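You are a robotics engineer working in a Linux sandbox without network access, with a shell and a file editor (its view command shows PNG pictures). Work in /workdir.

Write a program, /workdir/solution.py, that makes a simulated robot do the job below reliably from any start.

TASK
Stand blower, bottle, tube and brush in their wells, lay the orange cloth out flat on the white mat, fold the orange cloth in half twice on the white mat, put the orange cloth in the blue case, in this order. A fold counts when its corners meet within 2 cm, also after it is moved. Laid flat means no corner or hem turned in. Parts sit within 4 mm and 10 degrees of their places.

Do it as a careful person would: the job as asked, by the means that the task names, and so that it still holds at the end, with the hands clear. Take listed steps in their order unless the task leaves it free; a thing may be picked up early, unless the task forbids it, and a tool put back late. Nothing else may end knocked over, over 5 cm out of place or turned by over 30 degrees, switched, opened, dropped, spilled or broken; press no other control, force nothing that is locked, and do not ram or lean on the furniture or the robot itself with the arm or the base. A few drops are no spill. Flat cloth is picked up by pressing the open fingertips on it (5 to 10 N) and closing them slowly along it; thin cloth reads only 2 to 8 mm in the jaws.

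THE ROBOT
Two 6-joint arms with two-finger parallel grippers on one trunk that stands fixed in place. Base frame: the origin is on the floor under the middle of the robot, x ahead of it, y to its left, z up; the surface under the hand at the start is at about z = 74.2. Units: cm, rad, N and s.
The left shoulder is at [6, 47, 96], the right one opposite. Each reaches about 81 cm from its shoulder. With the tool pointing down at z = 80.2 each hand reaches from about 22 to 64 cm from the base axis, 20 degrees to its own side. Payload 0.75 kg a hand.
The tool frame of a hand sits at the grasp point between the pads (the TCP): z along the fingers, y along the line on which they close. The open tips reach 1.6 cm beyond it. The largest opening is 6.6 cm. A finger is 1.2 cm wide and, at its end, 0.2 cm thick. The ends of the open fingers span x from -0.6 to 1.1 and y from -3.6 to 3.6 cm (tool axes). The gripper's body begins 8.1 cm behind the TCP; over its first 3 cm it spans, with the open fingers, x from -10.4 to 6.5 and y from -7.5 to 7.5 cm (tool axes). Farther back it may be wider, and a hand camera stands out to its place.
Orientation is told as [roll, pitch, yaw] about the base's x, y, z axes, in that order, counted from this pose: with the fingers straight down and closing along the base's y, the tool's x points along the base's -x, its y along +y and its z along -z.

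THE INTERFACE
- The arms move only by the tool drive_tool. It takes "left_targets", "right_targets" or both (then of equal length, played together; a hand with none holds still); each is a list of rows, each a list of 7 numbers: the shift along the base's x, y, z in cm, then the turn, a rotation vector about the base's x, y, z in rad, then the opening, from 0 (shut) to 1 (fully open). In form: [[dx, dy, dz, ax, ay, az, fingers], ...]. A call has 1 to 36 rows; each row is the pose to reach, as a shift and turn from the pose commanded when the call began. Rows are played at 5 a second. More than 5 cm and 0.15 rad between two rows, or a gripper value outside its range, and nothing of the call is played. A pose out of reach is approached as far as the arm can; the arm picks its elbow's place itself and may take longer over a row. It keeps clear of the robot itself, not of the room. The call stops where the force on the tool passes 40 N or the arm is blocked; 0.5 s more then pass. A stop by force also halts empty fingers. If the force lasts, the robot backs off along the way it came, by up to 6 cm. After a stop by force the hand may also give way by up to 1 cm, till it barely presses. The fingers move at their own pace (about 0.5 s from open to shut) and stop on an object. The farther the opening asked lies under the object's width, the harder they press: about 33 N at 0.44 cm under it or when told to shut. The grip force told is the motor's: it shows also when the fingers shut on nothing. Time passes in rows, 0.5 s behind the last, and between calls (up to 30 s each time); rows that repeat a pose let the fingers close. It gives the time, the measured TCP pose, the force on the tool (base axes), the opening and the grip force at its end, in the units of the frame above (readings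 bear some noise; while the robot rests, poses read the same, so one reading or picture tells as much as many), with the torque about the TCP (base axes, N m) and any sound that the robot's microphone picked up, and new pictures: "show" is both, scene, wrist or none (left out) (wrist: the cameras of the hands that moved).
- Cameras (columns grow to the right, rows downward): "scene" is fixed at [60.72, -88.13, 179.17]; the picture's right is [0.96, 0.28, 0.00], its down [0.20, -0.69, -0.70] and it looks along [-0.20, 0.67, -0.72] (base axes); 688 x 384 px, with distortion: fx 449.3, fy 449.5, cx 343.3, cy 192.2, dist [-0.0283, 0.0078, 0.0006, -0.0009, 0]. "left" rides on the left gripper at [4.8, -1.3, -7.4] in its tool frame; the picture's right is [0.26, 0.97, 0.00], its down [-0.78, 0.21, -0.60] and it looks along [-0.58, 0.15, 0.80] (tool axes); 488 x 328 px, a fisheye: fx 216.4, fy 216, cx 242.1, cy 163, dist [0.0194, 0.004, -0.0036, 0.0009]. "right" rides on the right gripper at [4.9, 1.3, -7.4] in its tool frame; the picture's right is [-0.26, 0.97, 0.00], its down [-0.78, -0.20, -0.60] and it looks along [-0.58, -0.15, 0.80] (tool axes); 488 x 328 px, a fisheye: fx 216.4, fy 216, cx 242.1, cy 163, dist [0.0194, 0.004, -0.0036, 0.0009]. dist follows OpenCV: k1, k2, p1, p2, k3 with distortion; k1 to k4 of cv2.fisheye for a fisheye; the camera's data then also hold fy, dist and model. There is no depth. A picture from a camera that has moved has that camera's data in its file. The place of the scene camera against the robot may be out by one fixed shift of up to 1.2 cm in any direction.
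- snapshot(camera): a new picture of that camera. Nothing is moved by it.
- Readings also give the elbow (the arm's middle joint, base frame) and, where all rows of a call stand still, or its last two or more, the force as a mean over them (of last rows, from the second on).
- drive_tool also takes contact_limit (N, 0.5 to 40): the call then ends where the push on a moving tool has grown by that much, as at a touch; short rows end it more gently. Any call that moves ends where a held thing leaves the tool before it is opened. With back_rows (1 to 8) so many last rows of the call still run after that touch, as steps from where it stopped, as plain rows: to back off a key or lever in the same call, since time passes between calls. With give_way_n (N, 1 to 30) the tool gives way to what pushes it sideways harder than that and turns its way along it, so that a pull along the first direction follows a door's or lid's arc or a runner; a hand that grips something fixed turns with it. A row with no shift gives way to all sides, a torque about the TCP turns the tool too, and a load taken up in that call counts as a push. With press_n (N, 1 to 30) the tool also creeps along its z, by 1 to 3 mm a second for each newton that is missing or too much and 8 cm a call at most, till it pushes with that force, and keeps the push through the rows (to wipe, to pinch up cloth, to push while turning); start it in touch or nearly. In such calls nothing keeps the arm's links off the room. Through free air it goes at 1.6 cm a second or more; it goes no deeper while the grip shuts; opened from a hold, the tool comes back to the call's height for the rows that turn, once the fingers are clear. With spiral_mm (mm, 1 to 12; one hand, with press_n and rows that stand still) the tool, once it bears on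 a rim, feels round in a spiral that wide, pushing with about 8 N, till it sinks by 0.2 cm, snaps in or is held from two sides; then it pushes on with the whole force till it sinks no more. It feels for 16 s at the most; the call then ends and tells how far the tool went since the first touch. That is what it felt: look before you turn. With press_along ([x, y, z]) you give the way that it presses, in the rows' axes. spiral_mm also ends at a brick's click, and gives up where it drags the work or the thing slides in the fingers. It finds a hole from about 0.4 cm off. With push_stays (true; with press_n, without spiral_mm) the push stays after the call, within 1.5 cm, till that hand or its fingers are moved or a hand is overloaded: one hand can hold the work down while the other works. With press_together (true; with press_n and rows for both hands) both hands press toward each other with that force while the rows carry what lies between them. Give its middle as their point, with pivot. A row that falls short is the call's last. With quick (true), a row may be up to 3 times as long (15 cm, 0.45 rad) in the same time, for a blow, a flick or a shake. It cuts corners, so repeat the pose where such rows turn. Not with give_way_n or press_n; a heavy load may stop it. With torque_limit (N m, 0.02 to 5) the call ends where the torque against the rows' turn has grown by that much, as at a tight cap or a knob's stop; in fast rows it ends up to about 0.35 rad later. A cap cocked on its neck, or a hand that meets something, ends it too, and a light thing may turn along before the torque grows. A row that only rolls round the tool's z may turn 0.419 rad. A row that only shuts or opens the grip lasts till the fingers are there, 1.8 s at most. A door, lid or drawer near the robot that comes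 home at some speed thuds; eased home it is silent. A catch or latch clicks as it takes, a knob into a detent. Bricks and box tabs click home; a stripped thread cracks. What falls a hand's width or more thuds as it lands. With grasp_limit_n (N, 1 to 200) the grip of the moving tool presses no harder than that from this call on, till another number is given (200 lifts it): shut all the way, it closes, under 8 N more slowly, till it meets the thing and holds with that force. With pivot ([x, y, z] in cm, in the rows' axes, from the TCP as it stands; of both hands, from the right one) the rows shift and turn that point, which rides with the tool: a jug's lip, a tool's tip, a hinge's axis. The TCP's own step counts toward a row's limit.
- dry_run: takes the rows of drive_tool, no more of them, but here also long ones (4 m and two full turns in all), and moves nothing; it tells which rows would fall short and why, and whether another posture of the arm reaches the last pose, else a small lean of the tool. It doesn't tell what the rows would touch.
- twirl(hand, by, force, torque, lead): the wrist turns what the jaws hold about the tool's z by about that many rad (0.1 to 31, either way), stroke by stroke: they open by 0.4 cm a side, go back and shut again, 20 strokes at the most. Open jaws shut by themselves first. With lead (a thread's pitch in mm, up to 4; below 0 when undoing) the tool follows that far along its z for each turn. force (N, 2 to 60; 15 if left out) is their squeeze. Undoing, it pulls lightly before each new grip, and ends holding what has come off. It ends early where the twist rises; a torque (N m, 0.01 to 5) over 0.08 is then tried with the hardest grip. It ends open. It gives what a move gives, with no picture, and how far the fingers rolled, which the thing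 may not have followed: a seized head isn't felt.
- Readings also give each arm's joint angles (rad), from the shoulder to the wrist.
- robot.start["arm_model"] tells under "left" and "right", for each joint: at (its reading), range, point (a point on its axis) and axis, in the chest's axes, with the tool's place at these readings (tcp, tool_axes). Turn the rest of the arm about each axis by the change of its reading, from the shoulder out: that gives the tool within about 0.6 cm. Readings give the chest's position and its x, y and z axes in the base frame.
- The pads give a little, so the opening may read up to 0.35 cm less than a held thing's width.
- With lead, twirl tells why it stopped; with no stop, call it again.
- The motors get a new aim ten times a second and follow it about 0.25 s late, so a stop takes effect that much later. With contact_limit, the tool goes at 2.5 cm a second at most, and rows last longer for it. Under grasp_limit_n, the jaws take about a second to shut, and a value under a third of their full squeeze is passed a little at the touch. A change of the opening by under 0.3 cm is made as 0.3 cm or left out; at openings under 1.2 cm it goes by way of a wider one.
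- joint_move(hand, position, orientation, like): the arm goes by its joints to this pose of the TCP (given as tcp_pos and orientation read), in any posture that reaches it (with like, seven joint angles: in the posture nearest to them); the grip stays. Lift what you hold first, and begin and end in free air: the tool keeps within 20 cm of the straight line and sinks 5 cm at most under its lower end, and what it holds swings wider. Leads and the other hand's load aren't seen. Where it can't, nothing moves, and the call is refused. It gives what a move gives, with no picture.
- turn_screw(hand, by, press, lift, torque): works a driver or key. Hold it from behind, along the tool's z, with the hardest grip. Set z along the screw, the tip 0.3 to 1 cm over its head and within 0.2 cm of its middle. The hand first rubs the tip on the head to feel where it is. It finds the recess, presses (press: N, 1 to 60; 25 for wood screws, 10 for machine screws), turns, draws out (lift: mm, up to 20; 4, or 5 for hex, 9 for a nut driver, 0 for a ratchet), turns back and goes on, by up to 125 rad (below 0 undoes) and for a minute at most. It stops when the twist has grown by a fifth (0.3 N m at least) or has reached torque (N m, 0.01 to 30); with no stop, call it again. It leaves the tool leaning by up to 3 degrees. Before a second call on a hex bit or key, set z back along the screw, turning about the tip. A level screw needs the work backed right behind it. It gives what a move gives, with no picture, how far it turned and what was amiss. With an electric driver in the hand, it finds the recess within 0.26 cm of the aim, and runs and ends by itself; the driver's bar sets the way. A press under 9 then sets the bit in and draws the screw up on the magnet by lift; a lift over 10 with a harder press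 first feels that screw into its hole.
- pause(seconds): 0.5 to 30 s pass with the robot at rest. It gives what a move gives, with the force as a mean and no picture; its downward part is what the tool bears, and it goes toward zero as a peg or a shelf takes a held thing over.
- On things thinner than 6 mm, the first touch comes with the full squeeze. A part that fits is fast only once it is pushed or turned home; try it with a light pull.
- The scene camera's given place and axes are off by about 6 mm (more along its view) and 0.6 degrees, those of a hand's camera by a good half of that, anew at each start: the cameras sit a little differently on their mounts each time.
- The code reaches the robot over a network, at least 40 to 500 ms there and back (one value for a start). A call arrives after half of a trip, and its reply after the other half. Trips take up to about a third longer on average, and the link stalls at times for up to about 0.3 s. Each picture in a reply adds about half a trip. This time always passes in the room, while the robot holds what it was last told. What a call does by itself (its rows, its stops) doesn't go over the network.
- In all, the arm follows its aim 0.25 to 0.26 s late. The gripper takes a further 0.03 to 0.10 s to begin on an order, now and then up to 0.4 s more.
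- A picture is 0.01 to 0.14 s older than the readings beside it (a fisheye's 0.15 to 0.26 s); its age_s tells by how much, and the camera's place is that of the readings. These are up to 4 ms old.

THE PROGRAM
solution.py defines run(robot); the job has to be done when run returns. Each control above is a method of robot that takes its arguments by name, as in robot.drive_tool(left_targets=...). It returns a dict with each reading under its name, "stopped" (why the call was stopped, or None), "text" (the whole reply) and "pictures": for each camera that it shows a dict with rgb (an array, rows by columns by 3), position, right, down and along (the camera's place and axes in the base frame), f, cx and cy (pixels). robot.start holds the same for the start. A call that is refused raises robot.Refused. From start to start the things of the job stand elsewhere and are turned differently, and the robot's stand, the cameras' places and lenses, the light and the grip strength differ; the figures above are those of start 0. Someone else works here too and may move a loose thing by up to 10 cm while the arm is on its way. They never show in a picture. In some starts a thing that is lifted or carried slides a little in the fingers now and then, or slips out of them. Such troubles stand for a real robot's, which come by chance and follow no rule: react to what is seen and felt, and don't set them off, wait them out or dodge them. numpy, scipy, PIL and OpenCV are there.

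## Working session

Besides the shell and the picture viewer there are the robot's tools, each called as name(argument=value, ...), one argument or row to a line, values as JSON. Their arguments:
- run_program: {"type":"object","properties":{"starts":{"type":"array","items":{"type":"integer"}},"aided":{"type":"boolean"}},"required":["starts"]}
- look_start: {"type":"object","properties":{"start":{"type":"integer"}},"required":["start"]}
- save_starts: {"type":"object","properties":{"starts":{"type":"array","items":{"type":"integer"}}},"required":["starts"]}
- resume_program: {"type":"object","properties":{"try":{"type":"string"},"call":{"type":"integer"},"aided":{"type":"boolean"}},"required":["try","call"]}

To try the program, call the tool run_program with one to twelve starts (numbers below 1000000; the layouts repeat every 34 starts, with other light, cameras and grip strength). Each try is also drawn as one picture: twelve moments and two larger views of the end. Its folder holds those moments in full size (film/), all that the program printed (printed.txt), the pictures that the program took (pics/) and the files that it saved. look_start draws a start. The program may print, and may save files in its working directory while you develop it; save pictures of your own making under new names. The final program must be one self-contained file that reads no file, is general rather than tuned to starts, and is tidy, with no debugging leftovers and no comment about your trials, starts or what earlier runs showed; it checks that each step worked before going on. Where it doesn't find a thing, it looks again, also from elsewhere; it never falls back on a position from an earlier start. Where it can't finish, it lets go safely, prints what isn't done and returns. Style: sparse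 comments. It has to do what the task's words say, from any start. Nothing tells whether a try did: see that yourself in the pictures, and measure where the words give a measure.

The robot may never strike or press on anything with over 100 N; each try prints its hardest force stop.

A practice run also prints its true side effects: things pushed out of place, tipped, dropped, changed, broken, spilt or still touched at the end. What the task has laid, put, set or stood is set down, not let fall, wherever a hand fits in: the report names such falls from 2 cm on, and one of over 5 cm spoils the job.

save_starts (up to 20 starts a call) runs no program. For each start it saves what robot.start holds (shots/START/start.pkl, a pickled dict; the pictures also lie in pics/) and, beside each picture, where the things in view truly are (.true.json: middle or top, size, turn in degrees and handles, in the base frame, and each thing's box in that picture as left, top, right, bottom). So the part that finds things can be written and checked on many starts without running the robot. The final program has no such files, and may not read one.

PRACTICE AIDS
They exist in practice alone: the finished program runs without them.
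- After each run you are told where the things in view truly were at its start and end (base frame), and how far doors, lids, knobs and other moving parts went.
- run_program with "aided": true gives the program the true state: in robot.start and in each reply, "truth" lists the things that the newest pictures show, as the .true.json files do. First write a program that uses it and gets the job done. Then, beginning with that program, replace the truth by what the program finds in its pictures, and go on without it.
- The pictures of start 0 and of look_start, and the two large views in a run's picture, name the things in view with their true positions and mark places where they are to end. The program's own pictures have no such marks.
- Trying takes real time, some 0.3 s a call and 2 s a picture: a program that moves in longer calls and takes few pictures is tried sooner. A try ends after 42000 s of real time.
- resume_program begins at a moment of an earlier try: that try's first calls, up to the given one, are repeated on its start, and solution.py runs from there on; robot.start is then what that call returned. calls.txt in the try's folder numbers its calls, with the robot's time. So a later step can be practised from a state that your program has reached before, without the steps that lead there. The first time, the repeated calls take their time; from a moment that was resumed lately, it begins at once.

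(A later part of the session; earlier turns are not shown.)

```bash
cd /workdir && cat z6.py && for r in 283 284 285; do timeout 250 python3 z6.py $r; done 2>&1 | tail -60
```

```text
from lib import *
import sys,glob,re
Q=[];Hf=[]
for d in sorted(sum([glob.glob(f'runs/{a}*') for a in sys.argv[1:]],[])):
    L=open(d+'/log.txt').read().split('\n'); prev=''
    for i,l in enumerate(L):
        if l.startswith('STEP'): prev=l.split()[1]
        m=re.match(r'SEEN (\d+) \S+ area (\d+)',l)
        if not m: continue
        sh=next((x for x in L[i:i+4] if x.startswith('   shape')),None)
        if not sh: continue
        folds=int(sh.split()[1])
        if folds==0 or prev not in('slide',): continue
        n=load(d+'/note%02d'%int(m[1])); own=n['own']
        if own is None: continue
        own=np.array(own); o=Outline(n['views'],n['centre']); c=o.corners(); s=norm(np.roll(c,-1,0)-c)
        if folds==2:
            D=own[:,None]-own
            Q.append((np.ptp(own[:,0]),d[5:]+':'+m[1],'dx %.1f dy %.1f all %.1f'%(np.ptp(own[:,0]),np.ptp(own[:,1]),norm(D).max()),np.round(o.sides(),1),np.round(s,1),'diag %.1f'%norm(c[2]-c[0]),int(o.area),np.round(o.dents()[0],1)))
        else:
            k=np.argsort(own[:,0]); a,b=own[k[:2]],own[k[2:]]
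            Hf.append((np.ptp(a[:,1]),d[5:]+':'+m[1],'near %.1f %.1f far %.1f %.1f'%(*np.ptp(a[:,:2],axis=0),*np.ptp(b[:,:2],axis=0)),np.round(o.sides(),1),np.round(s,1),int(o.area),np.round(o.dents()[0],1)))
for T in (Q,Hf):
    for r in sorted(T,key=lambda r:r[0]): print(*r[1:])
    print()
284_start207:12 dx 1.1 dy 0.6 all 1.8 [14.7 14.4 15.4 14.7] [14.9 14.4 15.3 14.7] diag 21.0 217 [0.4 0.7 0.4 0.7]
284_start211:11 dx 1.1 dy 1.7 all 2.0 [14.5 14.7 14.9 14.4] [14.6 14.5 15.1 14.4] diag 20.9 212 [0.5 0.2 0.7 0.5]
284_start202:12 dx 1.3 dy 2.1 all 2.6 [15.  14.7 14.9 14.5] [15.  14.6 14.9 14.4] diag 20.7 216 [0.6 0.6 0.4 0.7]
284_start200:18 dx 1.5 dy 0.6 all 2.1 [14.6 14.1 15.8 14.7] [14.9 14.2 15.6 14.5] diag 21.0 216 [0.6 0.5 1.  0.6]
284_start201:11 dx 1.6 dy 0.9 all 1.7 [14.6 14.2 15.6 14.4] [14.8 14.1 15.4 14.1] diag 20.7 212 [0.3 1.  0.6 1. ]
284_start209:20 dx 1.6 dy 0.5 all 1.7 [15.1 14.5 15.2 14.6] [15.  14.4 15.1 14.5] diag 21.1 216 [0.7 0.7 0.9 0.4]
284_start203:19 dx 1.9 dy 2.7 all 3.0 [14.5 15.1 15.  14.3] [14.7 15.1 15.  14.4] diag 20.8 215 [0.4 0.6 0.3 0.6]
284_start206:53 dx 2.0 dy 2.6 all 3.3 [14.5 15.4 15.8 14.5] [14.3 15.2 15.5 14.6] diag 21.1 223 [0.2 1.2 0.7 0.5]
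284_start208:32 dx 2.2 dy 0.6 all 2.3 [14.8 14.3 16.1 14.7] [15.1 14.1 15.7 14.5] diag 20.9 220 [0.2 1.  0.7 0.8]
284_start210:18 dx 5.7 dy 14.2 all 14.9 [14.  16.1 14.7 14.4] [14.2 15.9 14.8 14.5] diag 20.7 216 [0.2 0.9 0.2 0.5]

284_start200:33 near 0.0 0.0 far 0.1 0.5 [29.9 14.2 29.3 14.6] [29.9 14.1 29.5 14.2] 424 [0.2 0.3 0.3 0.5]
284_start209:18 near 0.0 0.0 far 0.3 0.5 [29.9 14.1 29.4 14.2] [29.9 14.  29.5 14.1] 419 [0.5 0.4 0.3 0.3]
284_start206:18 near 0.5 0.1 far 0.9 0.7 [29.5 14.4 30.  14.3] [29.5 14.2 29.8 13.9] 424 [0.3 0.4 0.6 0.8]
284_start202:10 near 0.9 0.1 far 1.7 1.7 [29.7 14.3 29.7 14. ] [29.8 14.  29.7 13.9] 418 [0.1 0.1 0.6 0.4]
284_start208:30 near 0.6 0.1 far 0.1 0.5 [29.6 14.  29.9 14.4] [29.7 13.8 29.8 14. ] 420 [ 0.6 -0.   0.5  0.3]
284_start201:9 near 0.2 0.2 far 0.3 0.4 [29.7 13.6 29.6 14.3] [29.7 13.3 29.6 14. ] 411 [0.2 0.3 0.4 0.8]
284_start205:10 near 0.9 0.2 far 0.1 0.2 [29.7 14.5 29.6 14.2] [29.9 14.8 29.7 14.3] 427 [0.3 0.1 0.6 0.3]
284_start206:10 near 0.1 0.2 far 0.2 0.3 [29.5 14.3 29.7 14.4] [29.6 14.3 29.5 14.1] 422 [0.2 0.3 0.7 0.7]
284_start211:9 near 0.8 0.2 far 0.1 0.4 [30.  14.3 29.4 14.1] [30.  14.1 29.4 14. ] 421 [0.3 0.4 0.3 0.6]
284_start200:16 near 0.3 0.3 far 0.2 0.2 [30.  14.2 29.4 14.4] [29.9 13.9 29.6 14.4] 423 [0.4 0.4 0.4 0.4]
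284_start204:10 near 0.4 0.3 far 0.1 0.4 [29.9 14.2 29.5 14.6] [29.8 14.1 29.7 14.5] 426 [0.5 0.3 0.3 0.2]
284_start202:50 near 0.7 0.5 far 0.7 0.3 [29.5 13.7 29.9 13.9] [29.7 13.7 29.9 13.9] 409 [0.1 0.  0.4 0.7]
284_start203:17 near 1.1 0.5 far 2.2 1.8 [29.8 13.8 30.  14.2] [29.9 13.7 30.1 13.7] 416 [0.6 0.  0.4 0.4]
284_start206:36 near 1.0 0.5 far 0.3 0.1 [29.6 14.5 29.5 14.2] [29.5 14.4 29.3 14.4] 422 [0.4 0.3 0.6 0.4]
284_start207:10 near 0.2 0.5 far 0.2 0.3 [29.8 14.2 29.4 14.3] [30.1 13.7 29.8 14.2] 421 [0.3 0.1 0.4 0.5]
284_start204:26 near 1.2 0.6 far 0.4 0.2 [29.8 14.5 30.1 13.9] [29.7 14.5 30.  13.9] 423 [0.5 0.2 0.3 0.7]
284_start206:51 near 0.7 0.6 far 1.7 1.6 [29.8 14.3 29.4 13.9] [29.7 14.2 29.5 13.9] 415 [0.1 0.3 0.6 0.7]
284_start208:51 near 0.9 0.8 far 0.5 0.1 [29.6 13.9 30.  13.8] [29.7 13.8 30.  13.5] 410 [0.5 0.  0.4 0.7]
284_start208:11 near 0.6 1.7 far 0.5 0.3 [29.  14.1 30.1 13. ] [29.2 13.8 29.8 11.9] 395 [1.  0.2 0.4 0.9]
284_start208:18 near 0.6 2.3 far 0.7 0.5 [29.3 13.5 30.3 14.2] [29.3 13.5 29.5 13.2] 408 [ 1.4 -0.1  0.4  1.1]
284_start210:16 near 1.4 3.0 far 0.7 0.7 [29.2 13.9 30.2 14.9] [29.4 13.7 29.7 15. ] 426 [0.2 0.5 0.3 0.9]

285_start222:18 dx 0.4 dy 0.8 all 1.4 [14.9 14.2 15.4 14.6] [15.  14.1 15.2 14.4] diag 20.8 215 [0.3 0.5 0.9 0.7]
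285_start217:19 dx 0.7 dy 0.7 all 0.9 [14.9 14.6 15.5 14.7] [15.  14.5 15.4 14.6] diag 21.1 219 [0.4 0.8 0.6 0.7]
285_start215:13 dx 1.0 dy 1.4 all 1.8 [15.2 14.8 14.5 14.4] [15.  14.8 14.6 14.5] diag 20.9 215 [0.6 0.6 0.4 0.2]
285_start218:14 dx 1.0 dy 0.2 all 1.1 [14.9 14.7 15.2 14.6] [15.  14.7 15.3 14.6] diag 21.0 219 [0.2 0.3 0.3 0.6]
285_start220:16 dx 1.0 dy 0.4 all 1.4 [14.9 14.5 15.5 14.5] [15.  14.5 15.4 14.5] diag 21.1 219 [0.5 0.5 0.5 0.6]
285_start223:20 dx 1.0 dy 1.2 all 1.3 [14.4 14.6 15.1 14.5] [14.2 14.6 15.4 14.5] diag 20.6 211 [0.2 1.  1.1 0.3]
285_start221:12 dx 1.1 dy 0.4 all 1.6 [14.7 14.7 15.1 14.7] [14.8 14.6 15.1 14.6] diag 21.0 218 [0.4 0.5 0.5 0.3]
285_start219:33 dx 1.2 dy 1.0 all 2.2 [14.5 14.9 15.4 14.5] [14.4 14.9 15.2 14.6] diag 21.0 218 [0.6 0.5 0.5 0.2]
285_start216:12 dx 1.3 dy 2.2 all 2.6 [14.9 14.4 14.9 14.5] [14.9 14.5 14.9 14.5] diag 20.8 215 [0.5 0.4 0.3 0.4]
285_start219:18 dx 1.4 dy 0.8 all 2.5 [13.9 15.  15.3 14.6] [14.3 14.9 15.2 14.6] diag 20.9 214 [0.5 0.3 0.7 0.4]
285_start214:14 dx 1.6 dy 1.6 all 2.1 [14.3 14.6 15.7 14.6] [14.7 14.5 15.6 14.5] diag 20.9 215 [0.2 1.3 0.7 0.7]
285_start219:50 dx 1.8 dy 0.3 all 2.2 [14.7 14.5 14.8 14.6] [14.7 14.5 15.1 14.5] diag 20.8 215 [0.5 0.2 0.5 0.1]

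285_start219:48 near 0.5 0.0 far 0.6 0.4 [29.9 14.4 29.6 14.4] [29.9 14.1 29.8 14.2] 425 [0.6 0.4 0.6 0.4]
285_start219:31 near 0.5 0.1 far 0.2 0.6 [29.8 14.2 29.3 14.4] [29.7 14.1 29.3 14.2] 421 [0.4 0.3 0.3 0.2]
285_start216:10 near 0.7 0.1 far 1.6 2.1 [29.6 14.3 29.3 14.4] [29.6 14.6 29.4 14.2] 422 [0.4 0.3 0.5 0.2]
285_start214:12 near 0.3 0.2 far 0.0 0.4 [29.7 14.6 29.7 14.5] [29.7 14.3 29.7 14.3] 429 [0.4 0.2 0.5 0.5]
285_start221:10 near 0.0 0.2 far 0.2 0.4 [29.8 14.3 29.8 14.5] [29.8 14.5 29.7 14.4] 428 [0.4 0.  0.7 0.5]
285_start217:17 near 0.4 0.3 far 0.0 0.6 [30.1 14.2 29.6 14.5] [30.  13.9 29.7 14.3] 426 [0.5 0.3 0.4 0.5]
285_start218:12 near 1.0 0.3 far 0.5 0.3 [29.7 14.1 30.2 14.3] [29.8 14.  30.2 14.1] 423 [0.5 0.1 0.4 0.3]
285_start219:16 near 0.1 0.3 far 0.4 0.2 [29.6 14.3 29.4 14.5] [29.8 14.2 29.6 14.1] 424 [0.4 0.3 0.3 0.6]
285_start212:10 near 0.2 0.4 far 0.2 0.3 [29.8 14.1 29.7 14.3] [29.8 13.9 29.7 14.2] 420 [0.3 0.1 0.5 0.4]
285_start220:14 near 0.3 0.5 far 0.1 0.4 [30.  14.1 30.  14.4] [30.1 14.  30.  14. ] 423 [0.3 0.2 0.4 0.9]
285_start222:16 near 0.5 0.5 far 0.3 0.5 [29.9 13.9 29.7 13.7] [30.  14.2 29.5 13.8] 411 [0.2 0.  0.9 0.5]
285_start223:18 near 1.2 0.5 far 0.5 0.4 [29.9 14.4 29.7 14.2] [30.2 14.3 30.  13.8] 425 [0.4 0.4 0.3 0.8]
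285_start215:11 near 0.7 0.6 far 0.3 0.5 [29.7 14.6 29.5 14. ] [29.7 14.4 29.6 14. ] 420 [0.2 0.5 0.2 0.5]
```

```bash
cd /workdir && grep -n "def room" -A14 src/*.py | grep -v '#D$' && grep -n "^class .*Trouble\|^class .*Exception\|^class Lost\|^class OutOfReach" -A3 src/*.py && grep -n "def call" -A32 src/a_core.py
```

```text
src/d_items.py:135:    def room(self, pose, shape=HAND_CORNERS):
src/d_items.py-136-        """How far the hand's body keeps from the table, the case, the walls and the robot's stand."""
src/d_items.py-137-        corners = pose[0] + shape @ pose[1].T
src/d_items.py-138-        x, y = self.mat.local(corners).T
src/d_items.py-139-        below = np.where(self.case.gap(corners) < 5, Case.RIM - 1.5, TABLE_Z) if self.case else Case.RIM
src/d_items.py-140-        stand = np.maximum(corners[:, 0] - STAND_X, corners[:, 2] - STAND_Z)
src/d_items.py-141-        return min(FAR_WALL - x.max(), SIDE_WALL - y.max(), np.min(corners[:, 2] - below), stand.min())
src/d_items.py-142-
src/d_items.py-143-    def obstacles(self, but=None):
src/d_items.py-144-        return np.vstack([self.heap] + [item.spheres() for item in self.items if item is not but and item.foot is not None])
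src/d_items.py-145-
src/d_items.py-146-    @staticmethod
src/d_items.py-147-    def opening_for(item):
src/d_items.py-148-        return min(FULL_OPEN, item.width + 2.2)
src/d_items.py-149-
src/a_core.py:23:class Trouble(Exception):
src/a_core.py-24-    """A step that cannot be done."""
src/a_core.py-25-
src/a_core.py-26-
src/a_core.py:27:class OutOfReach(Trouble):
src/a_core.py-28-    pass
src/a_core.py-29-
src/a_core.py-30-
--
src/d_items.py:9:class Lost(Trouble):
src/d_items.py-10-    """A thing is no longer where it was seen or held."""
src/d_items.py-11-
src/d_items.py-12-
592:    def call(self, tool, **arguments):
593-        try:
594-            reply = getattr(self.robot, tool)(**arguments)
595-        except self.robot.Refused as refusal:
596-            raise Trouble(f"{tool} was refused: {refusal}") from refusal
597-        self.reading = {**self.reading, **reply}
598-        return reply
599-
600-    def look(self, arm):
601-        return arm.view({**self.reading, **self.call("snapshot", camera=arm.name)})
602-
603-    def scene(self, reply=None):
604-        view = View((reply or self.call("snapshot", camera="scene"))["pictures"]["scene"])
605-        view.white = self.scene_white
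606-        return view.placed(*self.scene_pose) if self.scene_pose else view
607-
608-    def follow(self, paths, grips=None, rest=1, **options):
609-        """Plays equally long lists of poses, one for each arm; gives the reason for a stop, if any."""
610-        grips = grips or {}
611-        paths = {arm: list(path) + [path[-1]] * rest for arm, path in paths.items()}
612-        count = len(next(iter(paths.values())))
613-        openings = {arm: np.r_[np.linspace(arm.grip, grips.get(arm, arm.grip), count - rest + 1)[1:],
614-                               [grips.get(arm, arm.grip)] * rest] for arm in paths}
615-        for arm, path in paths.items():
616-            if count > 36:
617-                arm.rows(path, openings[arm])
618-        for part in np.array_split(np.arange(count), -(-count // 36)):
619-            before = {arm: arm.q for arm in paths}
620-            plans = {arm: arm.rows([path[i] for i in part], openings[arm][part], 3 if options.get("quick") else 1)
621-                     for arm, path in paths.items()}
622-            reply = self.call("drive_tool", **{arm.name + "_targets": plan[0] for arm, plan in plans.items()}, **options)
623-            for arm, (_, q, play) in plans.items():
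624-                # a joint that has not moved has only taken up play
```

```bash
cd /workdir && cp -r src src_bak25 && cat ed.py && cat > p1.py <<'EOF'
from ed import *
sub('h_job','''        if folds == 2 and outline.is_folded(2):
            if norm''','''        if folds == 2 and outline.is_folded(2) and outline.sides()[2] < 15.6:
            if norm''')
sub('f_cloth','''            return min(0, *[hand_gap(pose, 4.0, balls) for pose in poses])
''','''            body = poses[2][0] + HAND_CROSS @ poses[2][1].T
            return min(0, body[:, 2].min() - MAT_Z - 0.5, *[hand_gap(pose, 4.0, balls) for pose in poses])
''')
EOF
python3 p1.py && ./build.sh full.py && timeout 500 python3 t56.py 285_start213 285_start222 2>&1 | tail -20
```

```text
def path(f): return '/workdir/'+(f if f.endswith('.py') else f'src/{f}.py')
def sub(f,a,b,n=1):
    f=path(f); s=open(f).read(); assert s.count(a)==n,(f,a,s.count(a)); open(f,'w').write(s.replace(a,b))
def cut(f,a,b,new):
    f=path(f); s=open(f).read(); i=s.index(a); j=s.index(b,i) if b else len(s); open(f,'w').write(s[:i]+new+s[j:])
213:63 [53.  1.] turn_over ('lay', 3, 0) table=-0.34(r.lay.bear) 
222:6 [39. 11.] spread_once ('lay', 2, 1) q4=0.03(r.lay.bear) table=-0.16(r.lay.bear) 
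[28] (array([0. , 0.1, 0.3, 0.5, 0.7, 0.9, 1. ]), array([ 1,  3,  4,  1,  2,  1, 36]))
```

```bash
cd /workdir && cat > t57.py <<'EOF'
from t56 import *
import t56
for d,k,f in (('runs/285_start213',63,'turn_over'),('runs/285_start222',6,'spread_once')):
    c=mock(d)
    for a in c.arms: a.__class__=F
    c.taut=13
    n=load(d+'/note%02d'%k); o=Outline(n['views'],n['centre'])
    ko=Hang.keep_off
    def k2(s,balls,end):
        ko(s,balls,end); best=s.aside; arm=[*s.grips][1]
        for a in np.arange(0,8,1.):
            s.aside=a; P=s.poses(end,0)[arm]
            print(a,round(end,1),P[0].round(1),'lean',np.arccos(-P[1][2,2]).round(2),'body',((P[0]+HAND_CROSS@P[1].T)[:,2].min()-MAT_Z).round(1),'gap',[round(hand_gap(s.poses(end-b*s.way,z)[arm],4.,balls),1) for b,z in((11,9),(6,6),(0,0))])
        s.aside=best; print('best',best,s.half)
    Hang.keep_off=k2
    do(c,d,getattr(c,f),o)
    Hang.keep_off=ko
d='runs/285_start213'; c=mock(d)
L=open(d+'/log.txt').read().split('\n')
for i,l in enumerate(L):
    if l.startswith('SEEN') and 'area' in l: k=int(l.split()[1])
    if l.startswith('STEP') and l.split()[1]=='first_fold':
        n=load(d+'/note%02d'%k); do(c,'F1:%d'%k,c.first_fold,Outline(n['views'],n['centre'])); print(k,c.stats)
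EOF
timeout 500 python3 t57.py 2>&1 | tail -40
```

```text
0.0 12.5 [62.8 -8.6 75.2] lean 0.75 body -0.1 gap [np.float64(8.3), np.float64(6.6), np.float64(2.0)]
1.0 12.5 [62.8 -7.6 75.2] lean 0.81 body -0.8 gap [np.float64(9.0), np.float64(7.5), np.float64(2.0)]
2.0 12.5 [62.8 -6.7 75.1] lean 0.88 body -1.5 gap [np.float64(9.0), np.float64(7.9), np.float64(2.1)]
3.0 12.5 [62.7 -5.7 75. ] lean 0.97 body -2.5 gap [np.float64(9.0), np.float64(8.3), np.float64(2.1)]
4.0 12.5 [62.6 -4.8 74.8] lean 1.12 body -3.5 gap [np.float64(9.0), np.float64(8.7), np.float64(1.5)]
5.0 12.5 [62.6 -3.8 74.8] lean 1.12 body -3.4 gap [np.float64(9.0), np.float64(9.0), np.float64(2.0)]
6.0 12.5 [62.6 -2.8 74.8] lean 1.12 body -3.4 gap [np.float64(9.0), np.float64(9.0), np.float64(2.5)]
7.0 12.5 [62.7 -1.8 74.8] lean 1.12 body -3.3 gap [np.float64(9.0), np.float64(9.0), np.float64(3.0)]
best 0.0 9.338502853568775
runs/285_start213 [53.  1.] turn_over ('lay', 3, 0) table=-0.34(r.lay.bear) 
0.0 17.0 [53.9  0.7 75.6] lean 0.57 body 3.8 gap [np.float64(7.6), np.float64(6.3), np.float64(-0.5)]
1.0 17.0 [53.9  1.6 75.6] lean 0.63 body 3.2 gap [np.float64(8.4), np.float64(7.1), np.float64(-0.8)]
2.0 17.0 [53.8  2.6 75.5] lean 0.69 body 2.4 gap [np.float64(8.8), np.float64(7.7), np.float64(-1.0)]
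3.0 17.0 [53.8  3.5 75.5] lean 0.74 body 1.7 gap [np.float64(9.0), np.float64(7.9), np.float64(-0.5)]
4.0 17.0 [53.7  4.4 75.4] lean 0.82 body 0.6 gap [np.float64(9.0), np.float64(8.0), np.float64(-0.5)]
5.0 17.0 [53.7  5.3 75.3] lean 0.92 body -0.6 gap [np.float64(9.0), np.float64(8.0), np.float64(-0.8)]
6.0 17.0 [53.6  6.2 75. ] lean 1.12 body -3.1 gap [np.float64(9.0), np.float64(8.0), np.float64(-3.2)]
7.0 17.0 [53.6  7.2 75. ] lean 1.12 body -3.1 gap [np.float64(9.0), np.float64(7.8), np.float64(-2.9)]
best 3.5 9.563173049482009
runs/285_start222 [39. 11.] spread_once ('lay', 2, 1) q4=0.03(r.lay.bear) table=-0.16(r.lay.bear) 
F1:12 [53.  1.] first_fold [] q4=-0.08(l.first_fold.release) table=-0.36(l.first_fold.release) 
12 {'jump': (-0.17, 'l.do.cloth_views'), 'q4': (-0.08, 'l.first_fold.release'), 'stand': (6.7, 'r.do.first_fold'), 'items': (2.5, 'r.do.cloth_views'), 'case': (5.88, 'r.pinch.bear'), 'wall': (15.85, 'r.do.cloth_views'), 'side': (16.55, 'l.do.cloth_views'), 'table': (-0.36, 'l.first_fold.release'), 'arms': (1.5, 'do.first_fold')}
F1:20 [53.  1.] first_fold [] q4=-0.02(l.first_fold.release) table=0.06(l.first_fold.release) 
20 {'jump': (-0.41, 'l.first_fold.release'), 'q4': (-0.02, 'l.first_fold.release'), 'stand': (6.89, 'r.do.first_fold'), 'items': (3.2, 'r.pinch.bear'), 'case': (5.39, 'r.pinch.bear'), 'wall': (21.09, 'l.do.first_fold'), 'side': (29.8, 'l.do.first_fold'), 'table': (0.06, 'l.first_fold.release'), 'arms': (1.2, 'do.first_fold')}
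F1:44 [53.  1.] first_fold [] q4=0.0(l.first_fold.release) table=0.31(l.first_fold.release) 
44 {'jump': (-0.14, 'l.do.first_fold'), 'q4': (0.0, 'l.first_fold.release'), 'stand': (7.02, 'r.do.first_fold'), 'items': (3.62, 'r.pinch.bear'), 'case': (5.54, 'r.pinch.bear'), 'wall': (21.03, 'l.do.first_fold'), 'side': (29.8, 'l.do.first_fold'), 'table': (0.31, 'l.first_fold.release'), 'arms': (1.0, 'do.first_fold')}
```

```bash
cd /workdir && cat > p1.py <<'EOF'
from ed import *
sub('g_fold','''        first, end = (self.left.tip + self.right.tip) / 2, np.array([max(STAND_X + 22, self.mat.centre[0] - 9.3), -2.5, MAT_Z])
''','''        first = (self.left.tip + self.right.tip) / 2
        end = (STAND_X + 22, -2.5, MAT_Z) + max(self.mat.centre[0] - 49.5, 0) * np.array([1, 0.3, 0])
''')
EOF
python3 p1.py && ./build.sh full.py && sed -i 's/^for d,k,f in (.*/for d,k,f in ():/' t57.py && timeout 500 python3 t57.py 2>&1 | tail; grep -n "^STAND_X\|^TABLE_Z\|^MAT_Z" src/*.py
```

```text
12 {'jump': (-0.17, 'l.do.cloth_views'), 'q4': (0.12, 'r.do.first_fold'), 'stand': (6.51, 'r.do.first_fold'), 'items': (2.5, 'r.do.cloth_views'), 'case': (5.88, 'r.pinch.bear'), 'wall': (15.85, 'r.do.cloth_views'), 'side': (16.55, 'l.do.cloth_views'), 'table': (1.42, 'l.first_fold.release'), 'arms': (1.4, 'do.first_fold')}
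20 {'jump': (-0.2, 'l.do.cloth_views'), 'q4': (0.12, 'r.do.first_fold'), 'stand': (6.7, 'r.do.first_fold'), 'items': (3.2, 'r.pinch.bear'), 'case': (5.39, 'r.pinch.bear'), 'wall': (21.26, 'l.do.first_fold'), 'side': (28.82, 'l.do.first_fold'), 'table': (1.62, 'l.first_fold.release'), 'arms': (1.1, 'do.first_fold')}
44 {'jump': (-0.17, 'r.do.first_fold'), 'q4': (0.12, 'r.do.first_fold'), 'stand': (6.83, 'r.do.first_fold'), 'items': (3.62, 'r.pinch.bear'), 'case': (5.54, 'r.pinch.bear'), 'wall': (21.16, 'l.do.first_fold'), 'side': (28.82, 'l.do.first_fold'), 'table': (1.69, 'l.first_fold.release'), 'arms': (1.0, 'do.first_fold')}
src/a_core.py:11:TABLE_Z, MAT_Z = 74.0, 74.2
src/a_core.py:14:STAND_X, STAND_Z = 18.0, 83.4  # the front edge of the plate that carries the arms
```

```bash
cd /workdir && cat > p1.py <<'EOF'
from ed import *
sub('z_run','''    except Trouble as trouble:''','''    except (Trouble, ValueError, IndexError) as trouble:''')
EOF
python3 p1.py && ./build.sh && wc solution.py && grep -n "V\.\|log(\|tell(\|#D\|truth" solution.py | head; python3 -c "import solution; import numpy as np; print(issubclass(np.linalg.LinAlgError,ValueError))"
```

```text
  2515  15975 130560 solution.py
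110:    return np.concatenate([(rgb - level) / (3 * level + 12), 0.08 * np.log(np.clip(level, 32, 130))], -1)
197:            brighter = np.log(inner.mean(-1) / outer.mean(-1)) * np.where(colours == BLACK, -1, 1)[:, None]
852:            score = np.exp(np.log(scores).mean(0))
True
```

run_program(
  starts=[240,241,242,243,244,245,246,247,248,249,250,251],
)

```text
start 240: the program ran to its end; ended at 3221 s after 1676 calls; force stops 0; side effects: none; picture: runs/286_start240/film.png
truly, at the start (base frame, cm): black air blower middle [49.0, 38.4, 79.4], turned 19.0 degrees; white spray bottle middle [58.1, 30.5, 79.1], turned -9.0 degrees; yellow swab tube middle [67.8, 41.5, 78.2], turned 89.0 degrees; red keyboard brush middle [53.5, 25.6, 78.6], turned -78.0 degrees; orange cloth middle [36.6, 37.8, 76.1], its own corners [[31.3, 38.4, 74.1], [38.5, 34.3, 74.1], [30.5, 37.4, 77.1], [36.3, 51.3, 74.2]], 24% lying open; white mat top [48.5, 1.0, 74.2], turned -90.0 degrees; blue case top [42.0, -32.5, 74.4], turned -90.0 degrees; blue case middle [45.2, -32.5, 75.5], turned -90.0 degrees
truly, at the end (base frame, cm): black air blower middle [56.8, -24.5, 79.8], turned -65.0 degrees; white spray bottle middle [56.7, -30.6, 79.5], turned -83.0 degrees; yellow swab tube middle [56.7, -36.2, 78.6], turned 48.0 degrees; red keyboard brush middle [56.6, -41.1, 79.0], turned -89.0 degrees; orange cloth middle [42.5, -32.6, 74.9], its own corners [[36.5, -24.7, 74.7], [35.4, -25.5, 75.2], [36.1, -25.3, 75.6], [36.4, -25.4, 74.5]], 26% lying open; white mat top [48.5, 1.0, 74.2], turned -90.0 degrees; blue case top [42.0, -32.5, 74.4], turned -90.0 degrees; blue case middle [45.2, -32.5, 75.5], turned -90.0 degrees

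start 241: the program ran to its end; ended at 1179 s after 649 calls; force stops 0; side effects: none; picture: runs/286_start241/film.png
truly, at the start (base frame, cm): black air blower middle [65.7, 27.0, 79.4], turned -166.0 degrees; white spray bottle middle [56.9, 35.1, 79.1], turned 154.0 degrees; yellow swab tube middle [44.6, 55.5, 78.2], turned 93.0 degrees; red keyboard brush middle [54.5, 29.1, 78.6], turned -87.0 degrees; orange cloth middle [31.4, 35.8, 75.7], its own corners [[27.6, 35.3, 74.1], [34.2, 29.2, 74.1], [34.2, 30.2, 76.7], [34.9, 48.3, 74.2]], 24% lying open; white mat top [43.5, 6.0, 74.2], turned -90.0 degrees; blue case top [37.0, -27.5, 74.4], turned -90.0 degrees; blue case middle [40.2, -27.5, 75.5], turned -90.0 degrees
truly, at the end (base frame, cm): black air blower middle [51.5, -19.1, 79.8], turned 73.0 degrees; white spray bottle middle [51.5, -25.4, 79.5], turned 95.0 degrees; yellow swab tube middle [51.3, -31.0, 78.6], turned 28.0 degrees; red keyboard brush middle [51.5, -36.0, 79.0], turned -133.0 degrees; orange cloth middle [37.2, -27.3, 74.8], its own corners [[31.2, -19.8, 74.5], [30.8, -19.8, 74.7], [30.9, -19.2, 74.8], [30.8, -20.2, 75.8]], 26% lying open; white mat top [43.5, 6.0, 74.2], turned -90.0 degrees; blue case top [36.8, -27.2, 74.4], turned -90.0 degrees; blue case middle [40.1, -27.2, 75.5], turned -90.0 degrees; silver upright middle [33.5, -75.0, 77.0], turned -90.0 degrees

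start 242: the program ran to its end; ended at 1350 s after 744 calls; force stops 0; side effects: none; picture: runs/286_start242/film.png
truly, at the start (base frame, cm): black air blower middle [58.8, 35.6, 79.4], turned 15.0 degrees; white spray bottle middle [49.9, 33.5, 79.1], turned 9.0 degrees; yellow swab tube middle [44.8, 40.1, 78.2], turned -30.0 degrees; red keyboard brush middle [44.7, 31.4, 78.6], turned -119.0 degrees; orange cloth middle [32.2, 38.5, 76.4], its own corners [[27.3, 38.0, 74.1], [32.6, 30.0, 74.1], [26.3, 38.6, 79.2], [36.7, 52.0, 74.1]], 22% lying open; white mat top [43.5, 6.0, 74.2], turned -90.0 degrees; blue case top [37.0, -27.5, 74.4], turned -90.0 degrees; blue case middle [40.2, -27.5, 75.5], turned -90.0 degrees
truly, at the end (base frame, cm): black air blower middle [51.4, -19.7, 79.8], turned -47.0 degrees; white spray bottle middle [51.6, -25.7, 79.5], turned -63.0 degrees; yellow swab tube middle [51.5, -31.1, 78.6], turned -81.0 degrees; red keyboard brush middle [51.7, -36.1, 79.0], turned -151.0 degrees; orange cloth middle [37.7, -27.7, 74.9], its own corners [[31.4, -20.3, 75.8], [31.2, -20.5, 74.8], [31.2, -20.9, 75.3], [31.7, -19.7, 75.3]], 26% lying open; white mat top [43.5, 6.0, 74.2], turned -90.0 degrees; blue case top [37.0, -27.5, 74.4], turned -90.0 degrees; blue case middle [40.2, -27.5, 75.5], turned -90.0 degrees; silver upright middle [33.5, -75.0, 77.0], turned -90.0 degrees

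start 243: the program ran to its end; ended at 464 s after 204 calls; force stops 0; side effects: none; picture: runs/286_start243/film.png
truly, at the start (base frame, cm): black air blower middle [55.2, 43.6, 79.4], turned 135.0 degrees; white spray bottle middle [69.9, 26.8, 79.1], turned -60.0 degrees; yellow swab tube middle [57.9, 32.6, 78.2], turned -130.0 degrees; red keyboard brush middle [50.6, 28.3, 78.6], turned -66.0 degrees; orange cloth middle [39.5, 38.6, 76.0], its own corners [[35.8, 38.1, 74.1], [41.4, 30.2, 74.1], [33.8, 33.8, 79.6], [42.9, 53.9, 74.3]], 21% lying open; white mat top [48.5, 1.0, 74.2], turned -90.0 degrees; blue case top [42.0, -32.5, 74.4], turned -90.0 degrees; blue case middle [45.2, -32.5, 75.5], turned -90.0 degrees
truly, at the end (base frame, cm): black air blower middle [54.4, -25.7, 79.8], turned 32.0 degrees; white spray bottle middle [69.9, 26.8, 79.1], turned -60.0 degrees; yellow swab tube middle [57.9, 32.6, 78.2], turned -130.0 degrees; red keyboard brush middle [50.6, 28.3, 78.6], turned -66.0 degrees; orange cloth middle [39.5, 38.6, 76.0], its own corners [[35.8, 38.1, 74.1], [41.4, 30.2, 74.1], [33.8, 33.8, 79.6], [42.9, 53.9, 74.3]], 21% lying open; white mat top [48.5, 1.0, 74.2], turned -90.0 degrees; blue case top [40.8, -31.9, 74.4], turned -87.0 degrees; blue case middle [44.1, -31.8, 75.5], turned -87.0 degrees
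Stopped: the blower is not in its well. Not done: the blower is not in its well; the bottle is not in its well; the tube is not in its well; the brush is not in its well; the cloth is not laid flat, folded or in the case.

start 244: the program ran to its end; ended at 2421 s after 1241 calls; force stops 0; side effects: none; picture: runs/286_start244/film.png
truly, at the start (base frame, cm): black air blower middle [63.5, 34.0, 79.4], turned -30.0 degrees; white spray bottle middle [49.1, 32.0, 79.1], turned -36.0 degrees; yellow swab tube middle [64.6, 25.9, 78.2], turned -49.0 degrees; red keyboard brush middle [57.0, 25.7, 78.6], turned -119.0 degrees; orange cloth middle [35.4, 34.2, 76.2], its own corners [[31.5, 34.1, 74.1], [36.0, 26.4, 74.1], [29.7, 33.0, 76.8], [43.9, 45.1, 74.1]], 21% lying open; white mat top [48.5, 1.0, 74.2], turned -90.0 degrees; blue case top [42.0, -32.5, 74.4], turned -90.0 degrees
truly, at the end (base frame, cm): black air blower middle [56.8, -24.1, 79.8], turned -88.0 degrees; white spray bottle middle [56.8, -30.4, 79.5], turned -84.0 degrees; yellow swab tube middle [57.0, -35.8, 78.6], turned -14.0 degrees; red keyboard brush middle [57.2, -40.8, 79.0], turned -148.0 degrees; orange cloth middle [42.9, -31.8, 74.8], its own corners [[37.2, -23.4, 74.6], [36.9, -23.8, 74.9], [36.7, -24.4, 75.6], [37.2, -23.8, 74.5]], 27% lying open; white mat top [48.5, 1.0, 74.2], turned -90.0 degrees; blue case top [42.3, -32.4, 74.4], turned -89.0 degrees; blue case middle [45.5, -32.3, 75.5], turned -89.0 degrees

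start 245: the program ran to its end; ended at 2605 s after 1165 calls; force stops 0; side effects: none; picture: runs/286_start245/film.png
truly, at the start (base frame, cm): black air blower middle [64.9, 31.4, 79.4], turned 55.0 degrees; white spray bottle middle [53.2, 41.0, 79.1], turned -81.0 degrees; yellow swab tube middle [52.4, 34.7, 78.2], turned 155.0 degrees; red keyboard brush middle [63.9, 23.5, 78.6], turned -105.0 degrees; orange cloth middle [36.8, 34.0, 76.3], its own corners [[33.2, 31.9, 74.1], [42.0, 28.0, 74.1], [33.8, 29.3, 75.8], [34.7, 48.0, 74.1]], 20% lying open; white mat top [48.5, 1.0, 74.2], turned -90.0 degrees; blue case top [42.0, -32.5, 74.4], turned -90.0 degrees; blue case middle [45.3, -32.5, 75.5], turned -90.0 degrees
truly, at the end (base frame, cm): black air blower middle [56.5, -24.5, 79.8], turned -1.0 degrees; white spray bottle middle [56.6, -30.8, 79.5], turned -93.0 degrees; yellow swab tube middle [56.7, -36.1, 78.6], turned 110.0 degrees; red keyboard brush middle [56.7, -41.2, 79.0], turned 112.0 degrees; orange cloth middle [42.5, -32.7, 74.8], its own corners [[36.3, -25.0, 74.5], [36.2, -25.1, 74.6], [36.1, -24.9, 75.5], [36.6, -25.7, 76.2]], 26% lying open; white mat top [48.5, 1.0, 74.2], turned -90.0 degrees; blue case top [42.0, -32.5, 74.4], turned -90.0 degrees; blue case middle [45.3, -32.5, 75.5], turned -90.0 degrees

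start 246: the program ran to its end; ended at 2420 s after 1443 calls; force stops 0; side effects: none; picture: runs/286_start246/film.png
truly, at the start (base frame, cm): black air blower middle [67.6, 28.7, 79.4], turned 131.0 degrees; white spray bottle middle [64.6, 47.8, 79.1], turned -101.0 degrees; yellow swab tube middle [46.2, 27.8, 78.2], turned -69.0 degrees; red keyboard brush middle [51.1, 28.2, 78.6], turned -107.0 degrees; orange cloth middle [33.9, 39.9, 76.3], its own corners [[30.4, 37.3, 74.1], [38.2, 29.9, 74.1], [37.1, 31.6, 80.7], [34.5, 53.1, 74.3]], 24% lying open; white mat top [48.5, 1.0, 74.2], turned -90.0 degrees; blue case top [42.0, -32.5, 74.4], turned -90.0 degrees; blue case middle [45.3, -32.5, 75.5], turned -90.0 degrees
truly, at the end (base frame, cm): black air blower middle [56.6, -24.6, 79.8], turned 64.0 degrees; white spray bottle middle [56.6, -30.8, 79.5], turned -166.0 degrees; yellow swab tube middle [56.5, -36.2, 78.6], turned -116.0 degrees; red keyboard brush middle [56.5, -41.2, 79.0], turned -122.0 degrees; orange cloth middle [42.9, -31.7, 74.8], its own corners [[37.1, -23.5, 74.6], [38.3, -26.1, 75.1], [37.5, -23.1, 75.3], [37.2, -23.7, 74.9]], 26% lying open; white mat top [48.5, 1.0, 74.2], turned -90.0 degrees; blue case top [42.0, -32.5, 74.4], turned -90.0 degrees; blue case middle [45.3, -32.5, 75.5], turned -90.0 degrees

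start 247: the program ran to its end; ended at 1233 s after 668 calls; force stops 0; side effects: none; picture: runs/286_start247/film.png
truly, at the start (base frame, cm): black air blower middle [73.4, 34.9, 79.4], turned -119.0 degrees; white spray bottle middle [65.8, 33.4, 79.1], turned -158.0 degrees; yellow swab tube middle [54.4, 34.3, 78.2], turned 53.0 degrees; red keyboard brush middle [60.9, 26.7, 78.6], turned -108.0 degrees; orange cloth middle [39.5, 37.3, 75.9], its own corners [[36.7, 34.4, 74.1], [45.0, 31.1, 74.1], [37.3, 32.0, 74.7], [36.1, 50.3, 74.2]], 21% lying open; white mat top [53.5, 1.0, 74.2], turned -90.0 degrees; blue case top [47.0, -32.5, 74.4], turned -90.0 degrees
truly, at the end (base frame, cm): black air blower middle [61.8, -24.5, 79.8], turned 167.0 degrees; white spray bottle middle [61.5, -30.7, 79.5], turned 176.0 degrees; yellow swab tube middle [61.7, -36.3, 78.6], turned 23.0 degrees; red keyboard brush middle [61.5, -41.2, 79.0], turned -119.0 degrees; orange cloth middle [46.8, -33.5, 74.9], its own corners [[39.7, -26.0, 74.7], [40.0, -26.4, 75.6], [40.6, -26.6, 74.5], [40.3, -26.8, 74.6]], 26% lying open; white mat top [53.5, 1.0, 74.2], turned -90.0 degrees; blue case top [47.0, -32.5, 74.4], turned -90.0 degrees; blue case middle [50.2, -32.5, 75.5], turned -90.0 degrees

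start 248: the program ran to its end; ended at 1198 s after 589 calls; force stops 0; side effects: none; picture: runs/286_start248/film.png
truly, at the start (base frame, cm): black air blower middle [55.4, 32.6, 79.4], turned 137.0 degrees; white spray bottle middle [56.9, 50.2, 79.1], turned 174.0 degrees; yellow swab tube middle [59.0, 44.4, 78.2], turned -40.0 degrees; red keyboard brush middle [51.6, 25.9, 78.6], turned -113.0 degrees; orange cloth middle [39.0, 39.9, 76.7], its own corners [[35.0, 37.1, 74.1], [42.5, 32.9, 74.7], [34.0, 35.6, 77.4], [43.5, 51.6, 74.1]], 19% lying open; white mat top [48.5, 1.0, 74.2], turned -90.0 degrees; blue case top [42.0, -32.5, 74.4], turned -90.0 degrees; blue case middle [45.2, -32.5, 75.5], turned -90.0 degrees
truly, at the end (base frame, cm): black air blower middle [56.8, -24.4, 79.8], turned 117.0 degrees; white spray bottle middle [56.7, -30.6, 79.5], turned 160.0 degrees; yellow swab tube middle [56.7, -36.1, 78.6], turned -96.0 degrees; red keyboard brush middle [56.6, -41.2, 79.0], turned -125.0 degrees; orange cloth middle [42.1, -32.4, 74.8], its own corners [[35.8, -25.1, 75.6], [35.9, -25.1, 74.5], [35.8, -24.6, 74.8], [35.7, -24.9, 75.3]], 26% lying open; white mat top [48.5, 1.0, 74.2], turned -90.0 degrees; blue case top [42.0, -32.5, 74.4], turned -90.0 degrees; blue case middle [45.2, -32.5, 75.5], turned -90.0 degrees

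start 249: the program ran to its end; ended at 1007 s after 536 calls; force stops 0; side effects: none; picture: runs/286_start249/film.png
truly, at the start (base frame, cm): black air blower middle [50.8, 37.4, 79.4], turned 82.0 degrees; white spray bottle middle [41.2, 37.7, 79.1], turned -117.0 degrees; yellow swab tube middle [63.8, 16.2, 78.2], turned 152.0 degrees; red keyboard brush middle [37.5, 31.1, 78.6], turned -117.0 degrees; orange cloth middle [25.6, 38.3, 76.0], its own corners [[20.0, 36.7, 74.2], [24.9, 27.9, 74.1], [21.6, 40.1, 76.6], [26.2, 51.6, 74.1]], 22% lying open; white mat top [38.5, 6.0, 74.2], turned -90.0 degrees; blue case top [32.0, -27.5, 74.4], turned -90.0 degrees; blue case middle [35.2, -27.5, 75.5], turned -90.0 degrees
truly, at the end (base frame, cm): black air blower middle [46.6, -19.4, 79.8], turned 4.0 degrees; white spray bottle middle [46.5, -25.8, 79.5], turned 165.0 degrees; yellow swab tube middle [46.6, -31.1, 78.6], turned 78.0 degrees; red keyboard brush middle [46.7, -36.1, 79.0], turned -139.0 degrees; orange cloth middle [31.7, -28.1, 74.9], its own corners [[25.6, -20.9, 74.5], [25.5, -20.8, 74.7], [25.2, -20.3, 74.8], [25.5, -20.7, 75.5]], 26% lying open; white mat top [38.5, 6.0, 74.2], turned -90.0 degrees; blue case top [32.0, -27.5, 74.4], turned -90.0 degrees; blue case middle [35.2, -27.5, 75.5], turned -90.0 degrees; silver upright middle [28.5, -75.0, 77.0], turned -90.0 degrees

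start 250: the program ran to its end; ended at 955 s after 548 calls; force stops 0; side effects: none; picture: runs/286_start250/film.png
truly, at the start (base frame, cm): black air blower middle [51.0, 37.3, 79.4], turned 84.0 degrees; white spray bottle middle [63.0, 37.8, 79.1], turned 96.0 degrees; yellow swab tube middle [53.8, 46.7, 78.2], turned -18.0 degrees; red keyboard brush middle [41.1, 28.7, 78.6], turned -120.0 degrees; orange cloth middle [24.0, 31.9, 75.9], its own corners [[18.1, 32.1, 74.1], [23.7, 24.7, 74.1], [26.0, 23.4, 75.8], [28.8, 46.3, 74.1]], 26% lying open; white mat top [38.5, 1.0, 74.2], turned -90.0 degrees; blue case top [32.0, -32.5, 74.4], turned -90.0 degrees; blue case middle [35.2, -32.5, 75.5], turned -90.0 degrees
truly, at the end (base frame, cm): black air blower middle [46.7, -24.5, 79.8], turned 1.0 degrees; white spray bottle middle [46.7, -30.8, 79.5], turned -25.0 degrees; yellow swab tube middle [46.7, -36.2, 78.6], turned -74.0 degrees; red keyboard brush middle [46.5, -41.1, 79.0], turned -140.0 degrees; orange cloth middle [33.3, -32.6, 74.8], its own corners [[26.9, -25.3, 74.5], [26.8, -25.7, 74.6], [27.0, -24.8, 74.5], [26.6, -25.7, 75.1]], 26% lying open; white mat top [38.5, 1.0, 74.2], turned -90.0 degrees; blue case top [32.0, -32.5, 74.4], turned -90.0 degrees; blue case middle [35.2, -32.5, 75.5], turned -90.0 degrees

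start 251: the program ran to its end; ended at 1030 s after 530 calls; force stops 0; side effects: none; picture: runs/286_start251/film.png
truly, at the start (base frame, cm): black air blower middle [54.8, 41.6, 79.4], turned -17.0 degrees; white spray bottle middle [64.8, 50.8, 79.1], turned -159.0 degrees; yellow swab tube middle [63.3, 38.0, 78.2], turned -23.0 degrees; red keyboard brush middle [70.7, 20.0, 78.6], turned -93.0 degrees; orange cloth middle [35.5, 33.7, 76.4], its own corners [[31.5, 32.4, 74.1], [39.5, 26.9, 74.1], [30.8, 36.2, 74.3], [38.2, 47.8, 74.1]], 23% lying open; white mat top [48.5, 1.0, 74.2], turned -90.0 degrees; blue case top [42.0, -32.5, 74.4], turned -90.0 degrees
truly, at the end (base frame, cm): black air blower middle [56.8, -24.5, 79.8], turned -108.0 degrees; white spray bottle middle [56.7, -30.8, 79.5], turned 136.0 degrees; yellow swab tube middle [56.6, -36.2, 78.6], turned -64.0 degrees; red keyboard brush middle [56.7, -41.2, 79.0], turned -106.0 degrees; orange cloth middle [42.6, -32.5, 74.8], its own corners [[36.7, -24.7, 74.5], [36.6, -24.6, 74.7], [36.7, -24.3, 74.8], [36.7, -24.7, 75.0]], 26% lying open; white mat top [48.5, 1.0, 74.2], turned -90.0 degrees; blue case top [42.0, -32.5, 74.4], turned -90.0 degrees; blue case middle [45.3, -32.5, 75.5], turned -90.0 degrees
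```

View /workdir/runs/286_start243/film.png

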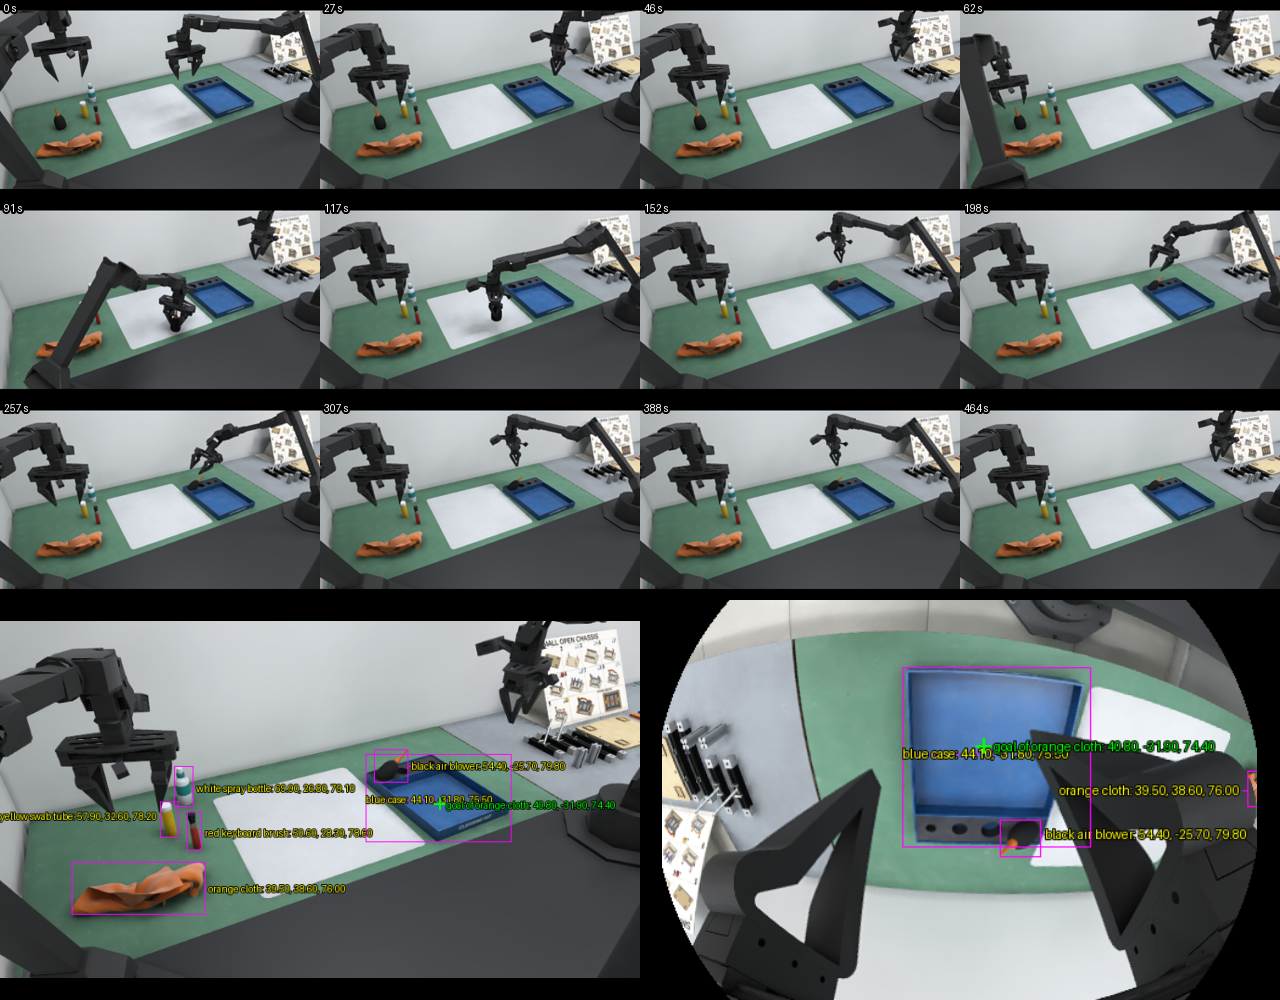

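```bash
cd /workdir && cp solution.py final_286.py && ls runs/286_start243 && ls runs/286_start243/pics | grep png | tr '\n' ' ' && cut -c1-200 runs/286_start243/calls.txt | sed -n 1,210p | awk 'NR<5 || NR>20' | head -120
```

```text
calls.txt
film
film.png
pics
printed.txt
solution.py
000_left.png 000_right.png 000_scene.png 004_left.png 006_left.png 008_left.png 011_left.png 013_left.png 015_left.png 018_left.png 022_right.png 024_right.png 026_right.png 029_right.png 031_right.png 033_right.png 036_right.png 038_scene.png 039_scene.png 041_right.png 045_left.png 048_left.png 051_left.png 055_left.png 064_left.png 067_left.png 078_right.png 082_right.png 092_right.png 094_right.png 098_right.png 104_right.png 110_right.png 112_right.png 115_right.png 117_right.png 121_left.png 123_left.png 126_left.png 128_left.png 132_right.png 135_right.png 138_right.png 141_right.png 143_right.png 147_right.png 149_right.png 151_right.png 155_right.png 157_right.png 160_right.png 164_right.png 167_right.png 169_right.png 173_right.png 175_right.png 177_right.png 181_right.png 183_right.png 185_right.png 189_right.png 191_right.png 193_right.png 197_right.png 199_right.png 201_right.png 205_right.png 207_right.png 209_right.png 213_right.png 215_right.png 218_left.png 220_left.png 223_left.png 225_left.png 228_right.png 231_right.png 234_right.png 236_right.png 238_right.png 1 3.7 s drive_tool
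2 5.7 s drive_tool
3 5.8 s snapshot
4 8.4 s drive_tool
21 31.5 s drive_tool
22 31.6 s snapshot
23 34.2 s drive_tool
24 34.3 s snapshot
25 36.9 s drive_tool
26 37.0 s snapshot
27 39.0 s drive_tool
28 39.1 s snapshot
29 42.0 s drive_tool
30 42.0 s snapshot
31 45.5 s drive_tool
32 45.6 s snapshot
33 45.8 s snapshot
34 48.7 s drive_tool
35 48.8 s snapshot
36 51.8 s drive_tool
37 54.1 s drive_tool
38 54.2 s snapshot
39 57.0 s drive_tool
40 57.1 s snapshot
41 62.2 s drive_tool
42 62.3 s snapshot
43 63.6 s drive_tool
44 68.5 s drive_tool
45 68.5 s snapshot
46 69.7 s drive_tool
47 70.7 s drive_tool
48 71.7 s drive_tool
49 73.1 s drive_tool
50 74.9 s drive_tool
51 75.9 s drive_tool
52 77.5 s drive_tool
53 77.6 s snapshot
54 85.0 s drive_tool
55 85.1 s snapshot
56 87.4 s drive_tool
57 88.4 s drive_tool
58 89.8 s drive_tool
59 90.8 s drive_tool
60 92.0 s drive_tool
61 94.4 s drive_tool
62 98.2 s drive_tool
63 102.4 s drive_tool
64 102.5 s snapshot
65 103.7 s drive_tool
66 108.5 s drive_tool
67 108.6 s snapshot
68 109.7 s drive_tool
69 110.7 s drive_tool
70 111.7 s drive_tool
71 113.1 s drive_tool
72 114.5 s drive_tool
73 115.5 s drive_tool
74 117.1 s drive_tool
75 117.2 s snapshot
76 122.3 s drive_tool
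77 122.6 s snapshot
78 124.4 s drive_tool
79 125.4 s drive_tool
80 125.4 s snapshot
81 126.8 s drive_tool
82 128.1 s drive_tool
83 130.1 s drive_tool
84 136.6 s drive_tool
85 136.7 s snapshot
86 138.2 s drive_tool
87 144.0 s drive_tool
88 146.4 s drive_tool
89 147.6 s drive_tool
90 147.7 s snapshot
91 149.4 s drive_tool
92 149.5 s snapshot
93 152.4 s drive_tool
94 152.4 s snapshot
95 155.9 s drive_tool
96 156.2 s snapshot
97 160.1 s drive_tool
98 162.5 s drive_tool
99 162.6 s snapshot
100 167.5 s drive_tool
101 167.6 s snapshot
102 174.1 s drive_tool
103 174.2 s snapshot
104 180.4 s drive_tool
105 180.5 s snapshot
106 185.6 s drive_tool
107 188.6 s drive_tool
108 188.7 s snapshot
109 197.8 s drive_tool
110 197.8 s snapshot
111 199.7 s drive_tool
112 205.5 s drive_tool
113 205.6 s snapshot
114 210.0 s drive_tool
115 210.1 s snapshot
116 217.1 s drive_tool
117 217.2 s snapshot
118 219.1 s drive_tool
119 225.3 s drive_tool
120 225.3 s snapshot
121 229.7 s drive_tool
122 229.8 s snapshot
123 236.9 s drive_tool
124 236.9 s snapshot
125 238.8 s drive_tool
126 245.0 s drive_tool
127 245.1 s snapshot
128 249.3 s drive_tool
129 249.4 s snapshot
130 256.7 s drive_tool
131 256.8 s snapshot
132 258.7 s drive_tool
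133 259.6 s drive_tool
134 265.9 s drive_tool
135 265.9 s snapshot
136 270.3 s drive_tool
```

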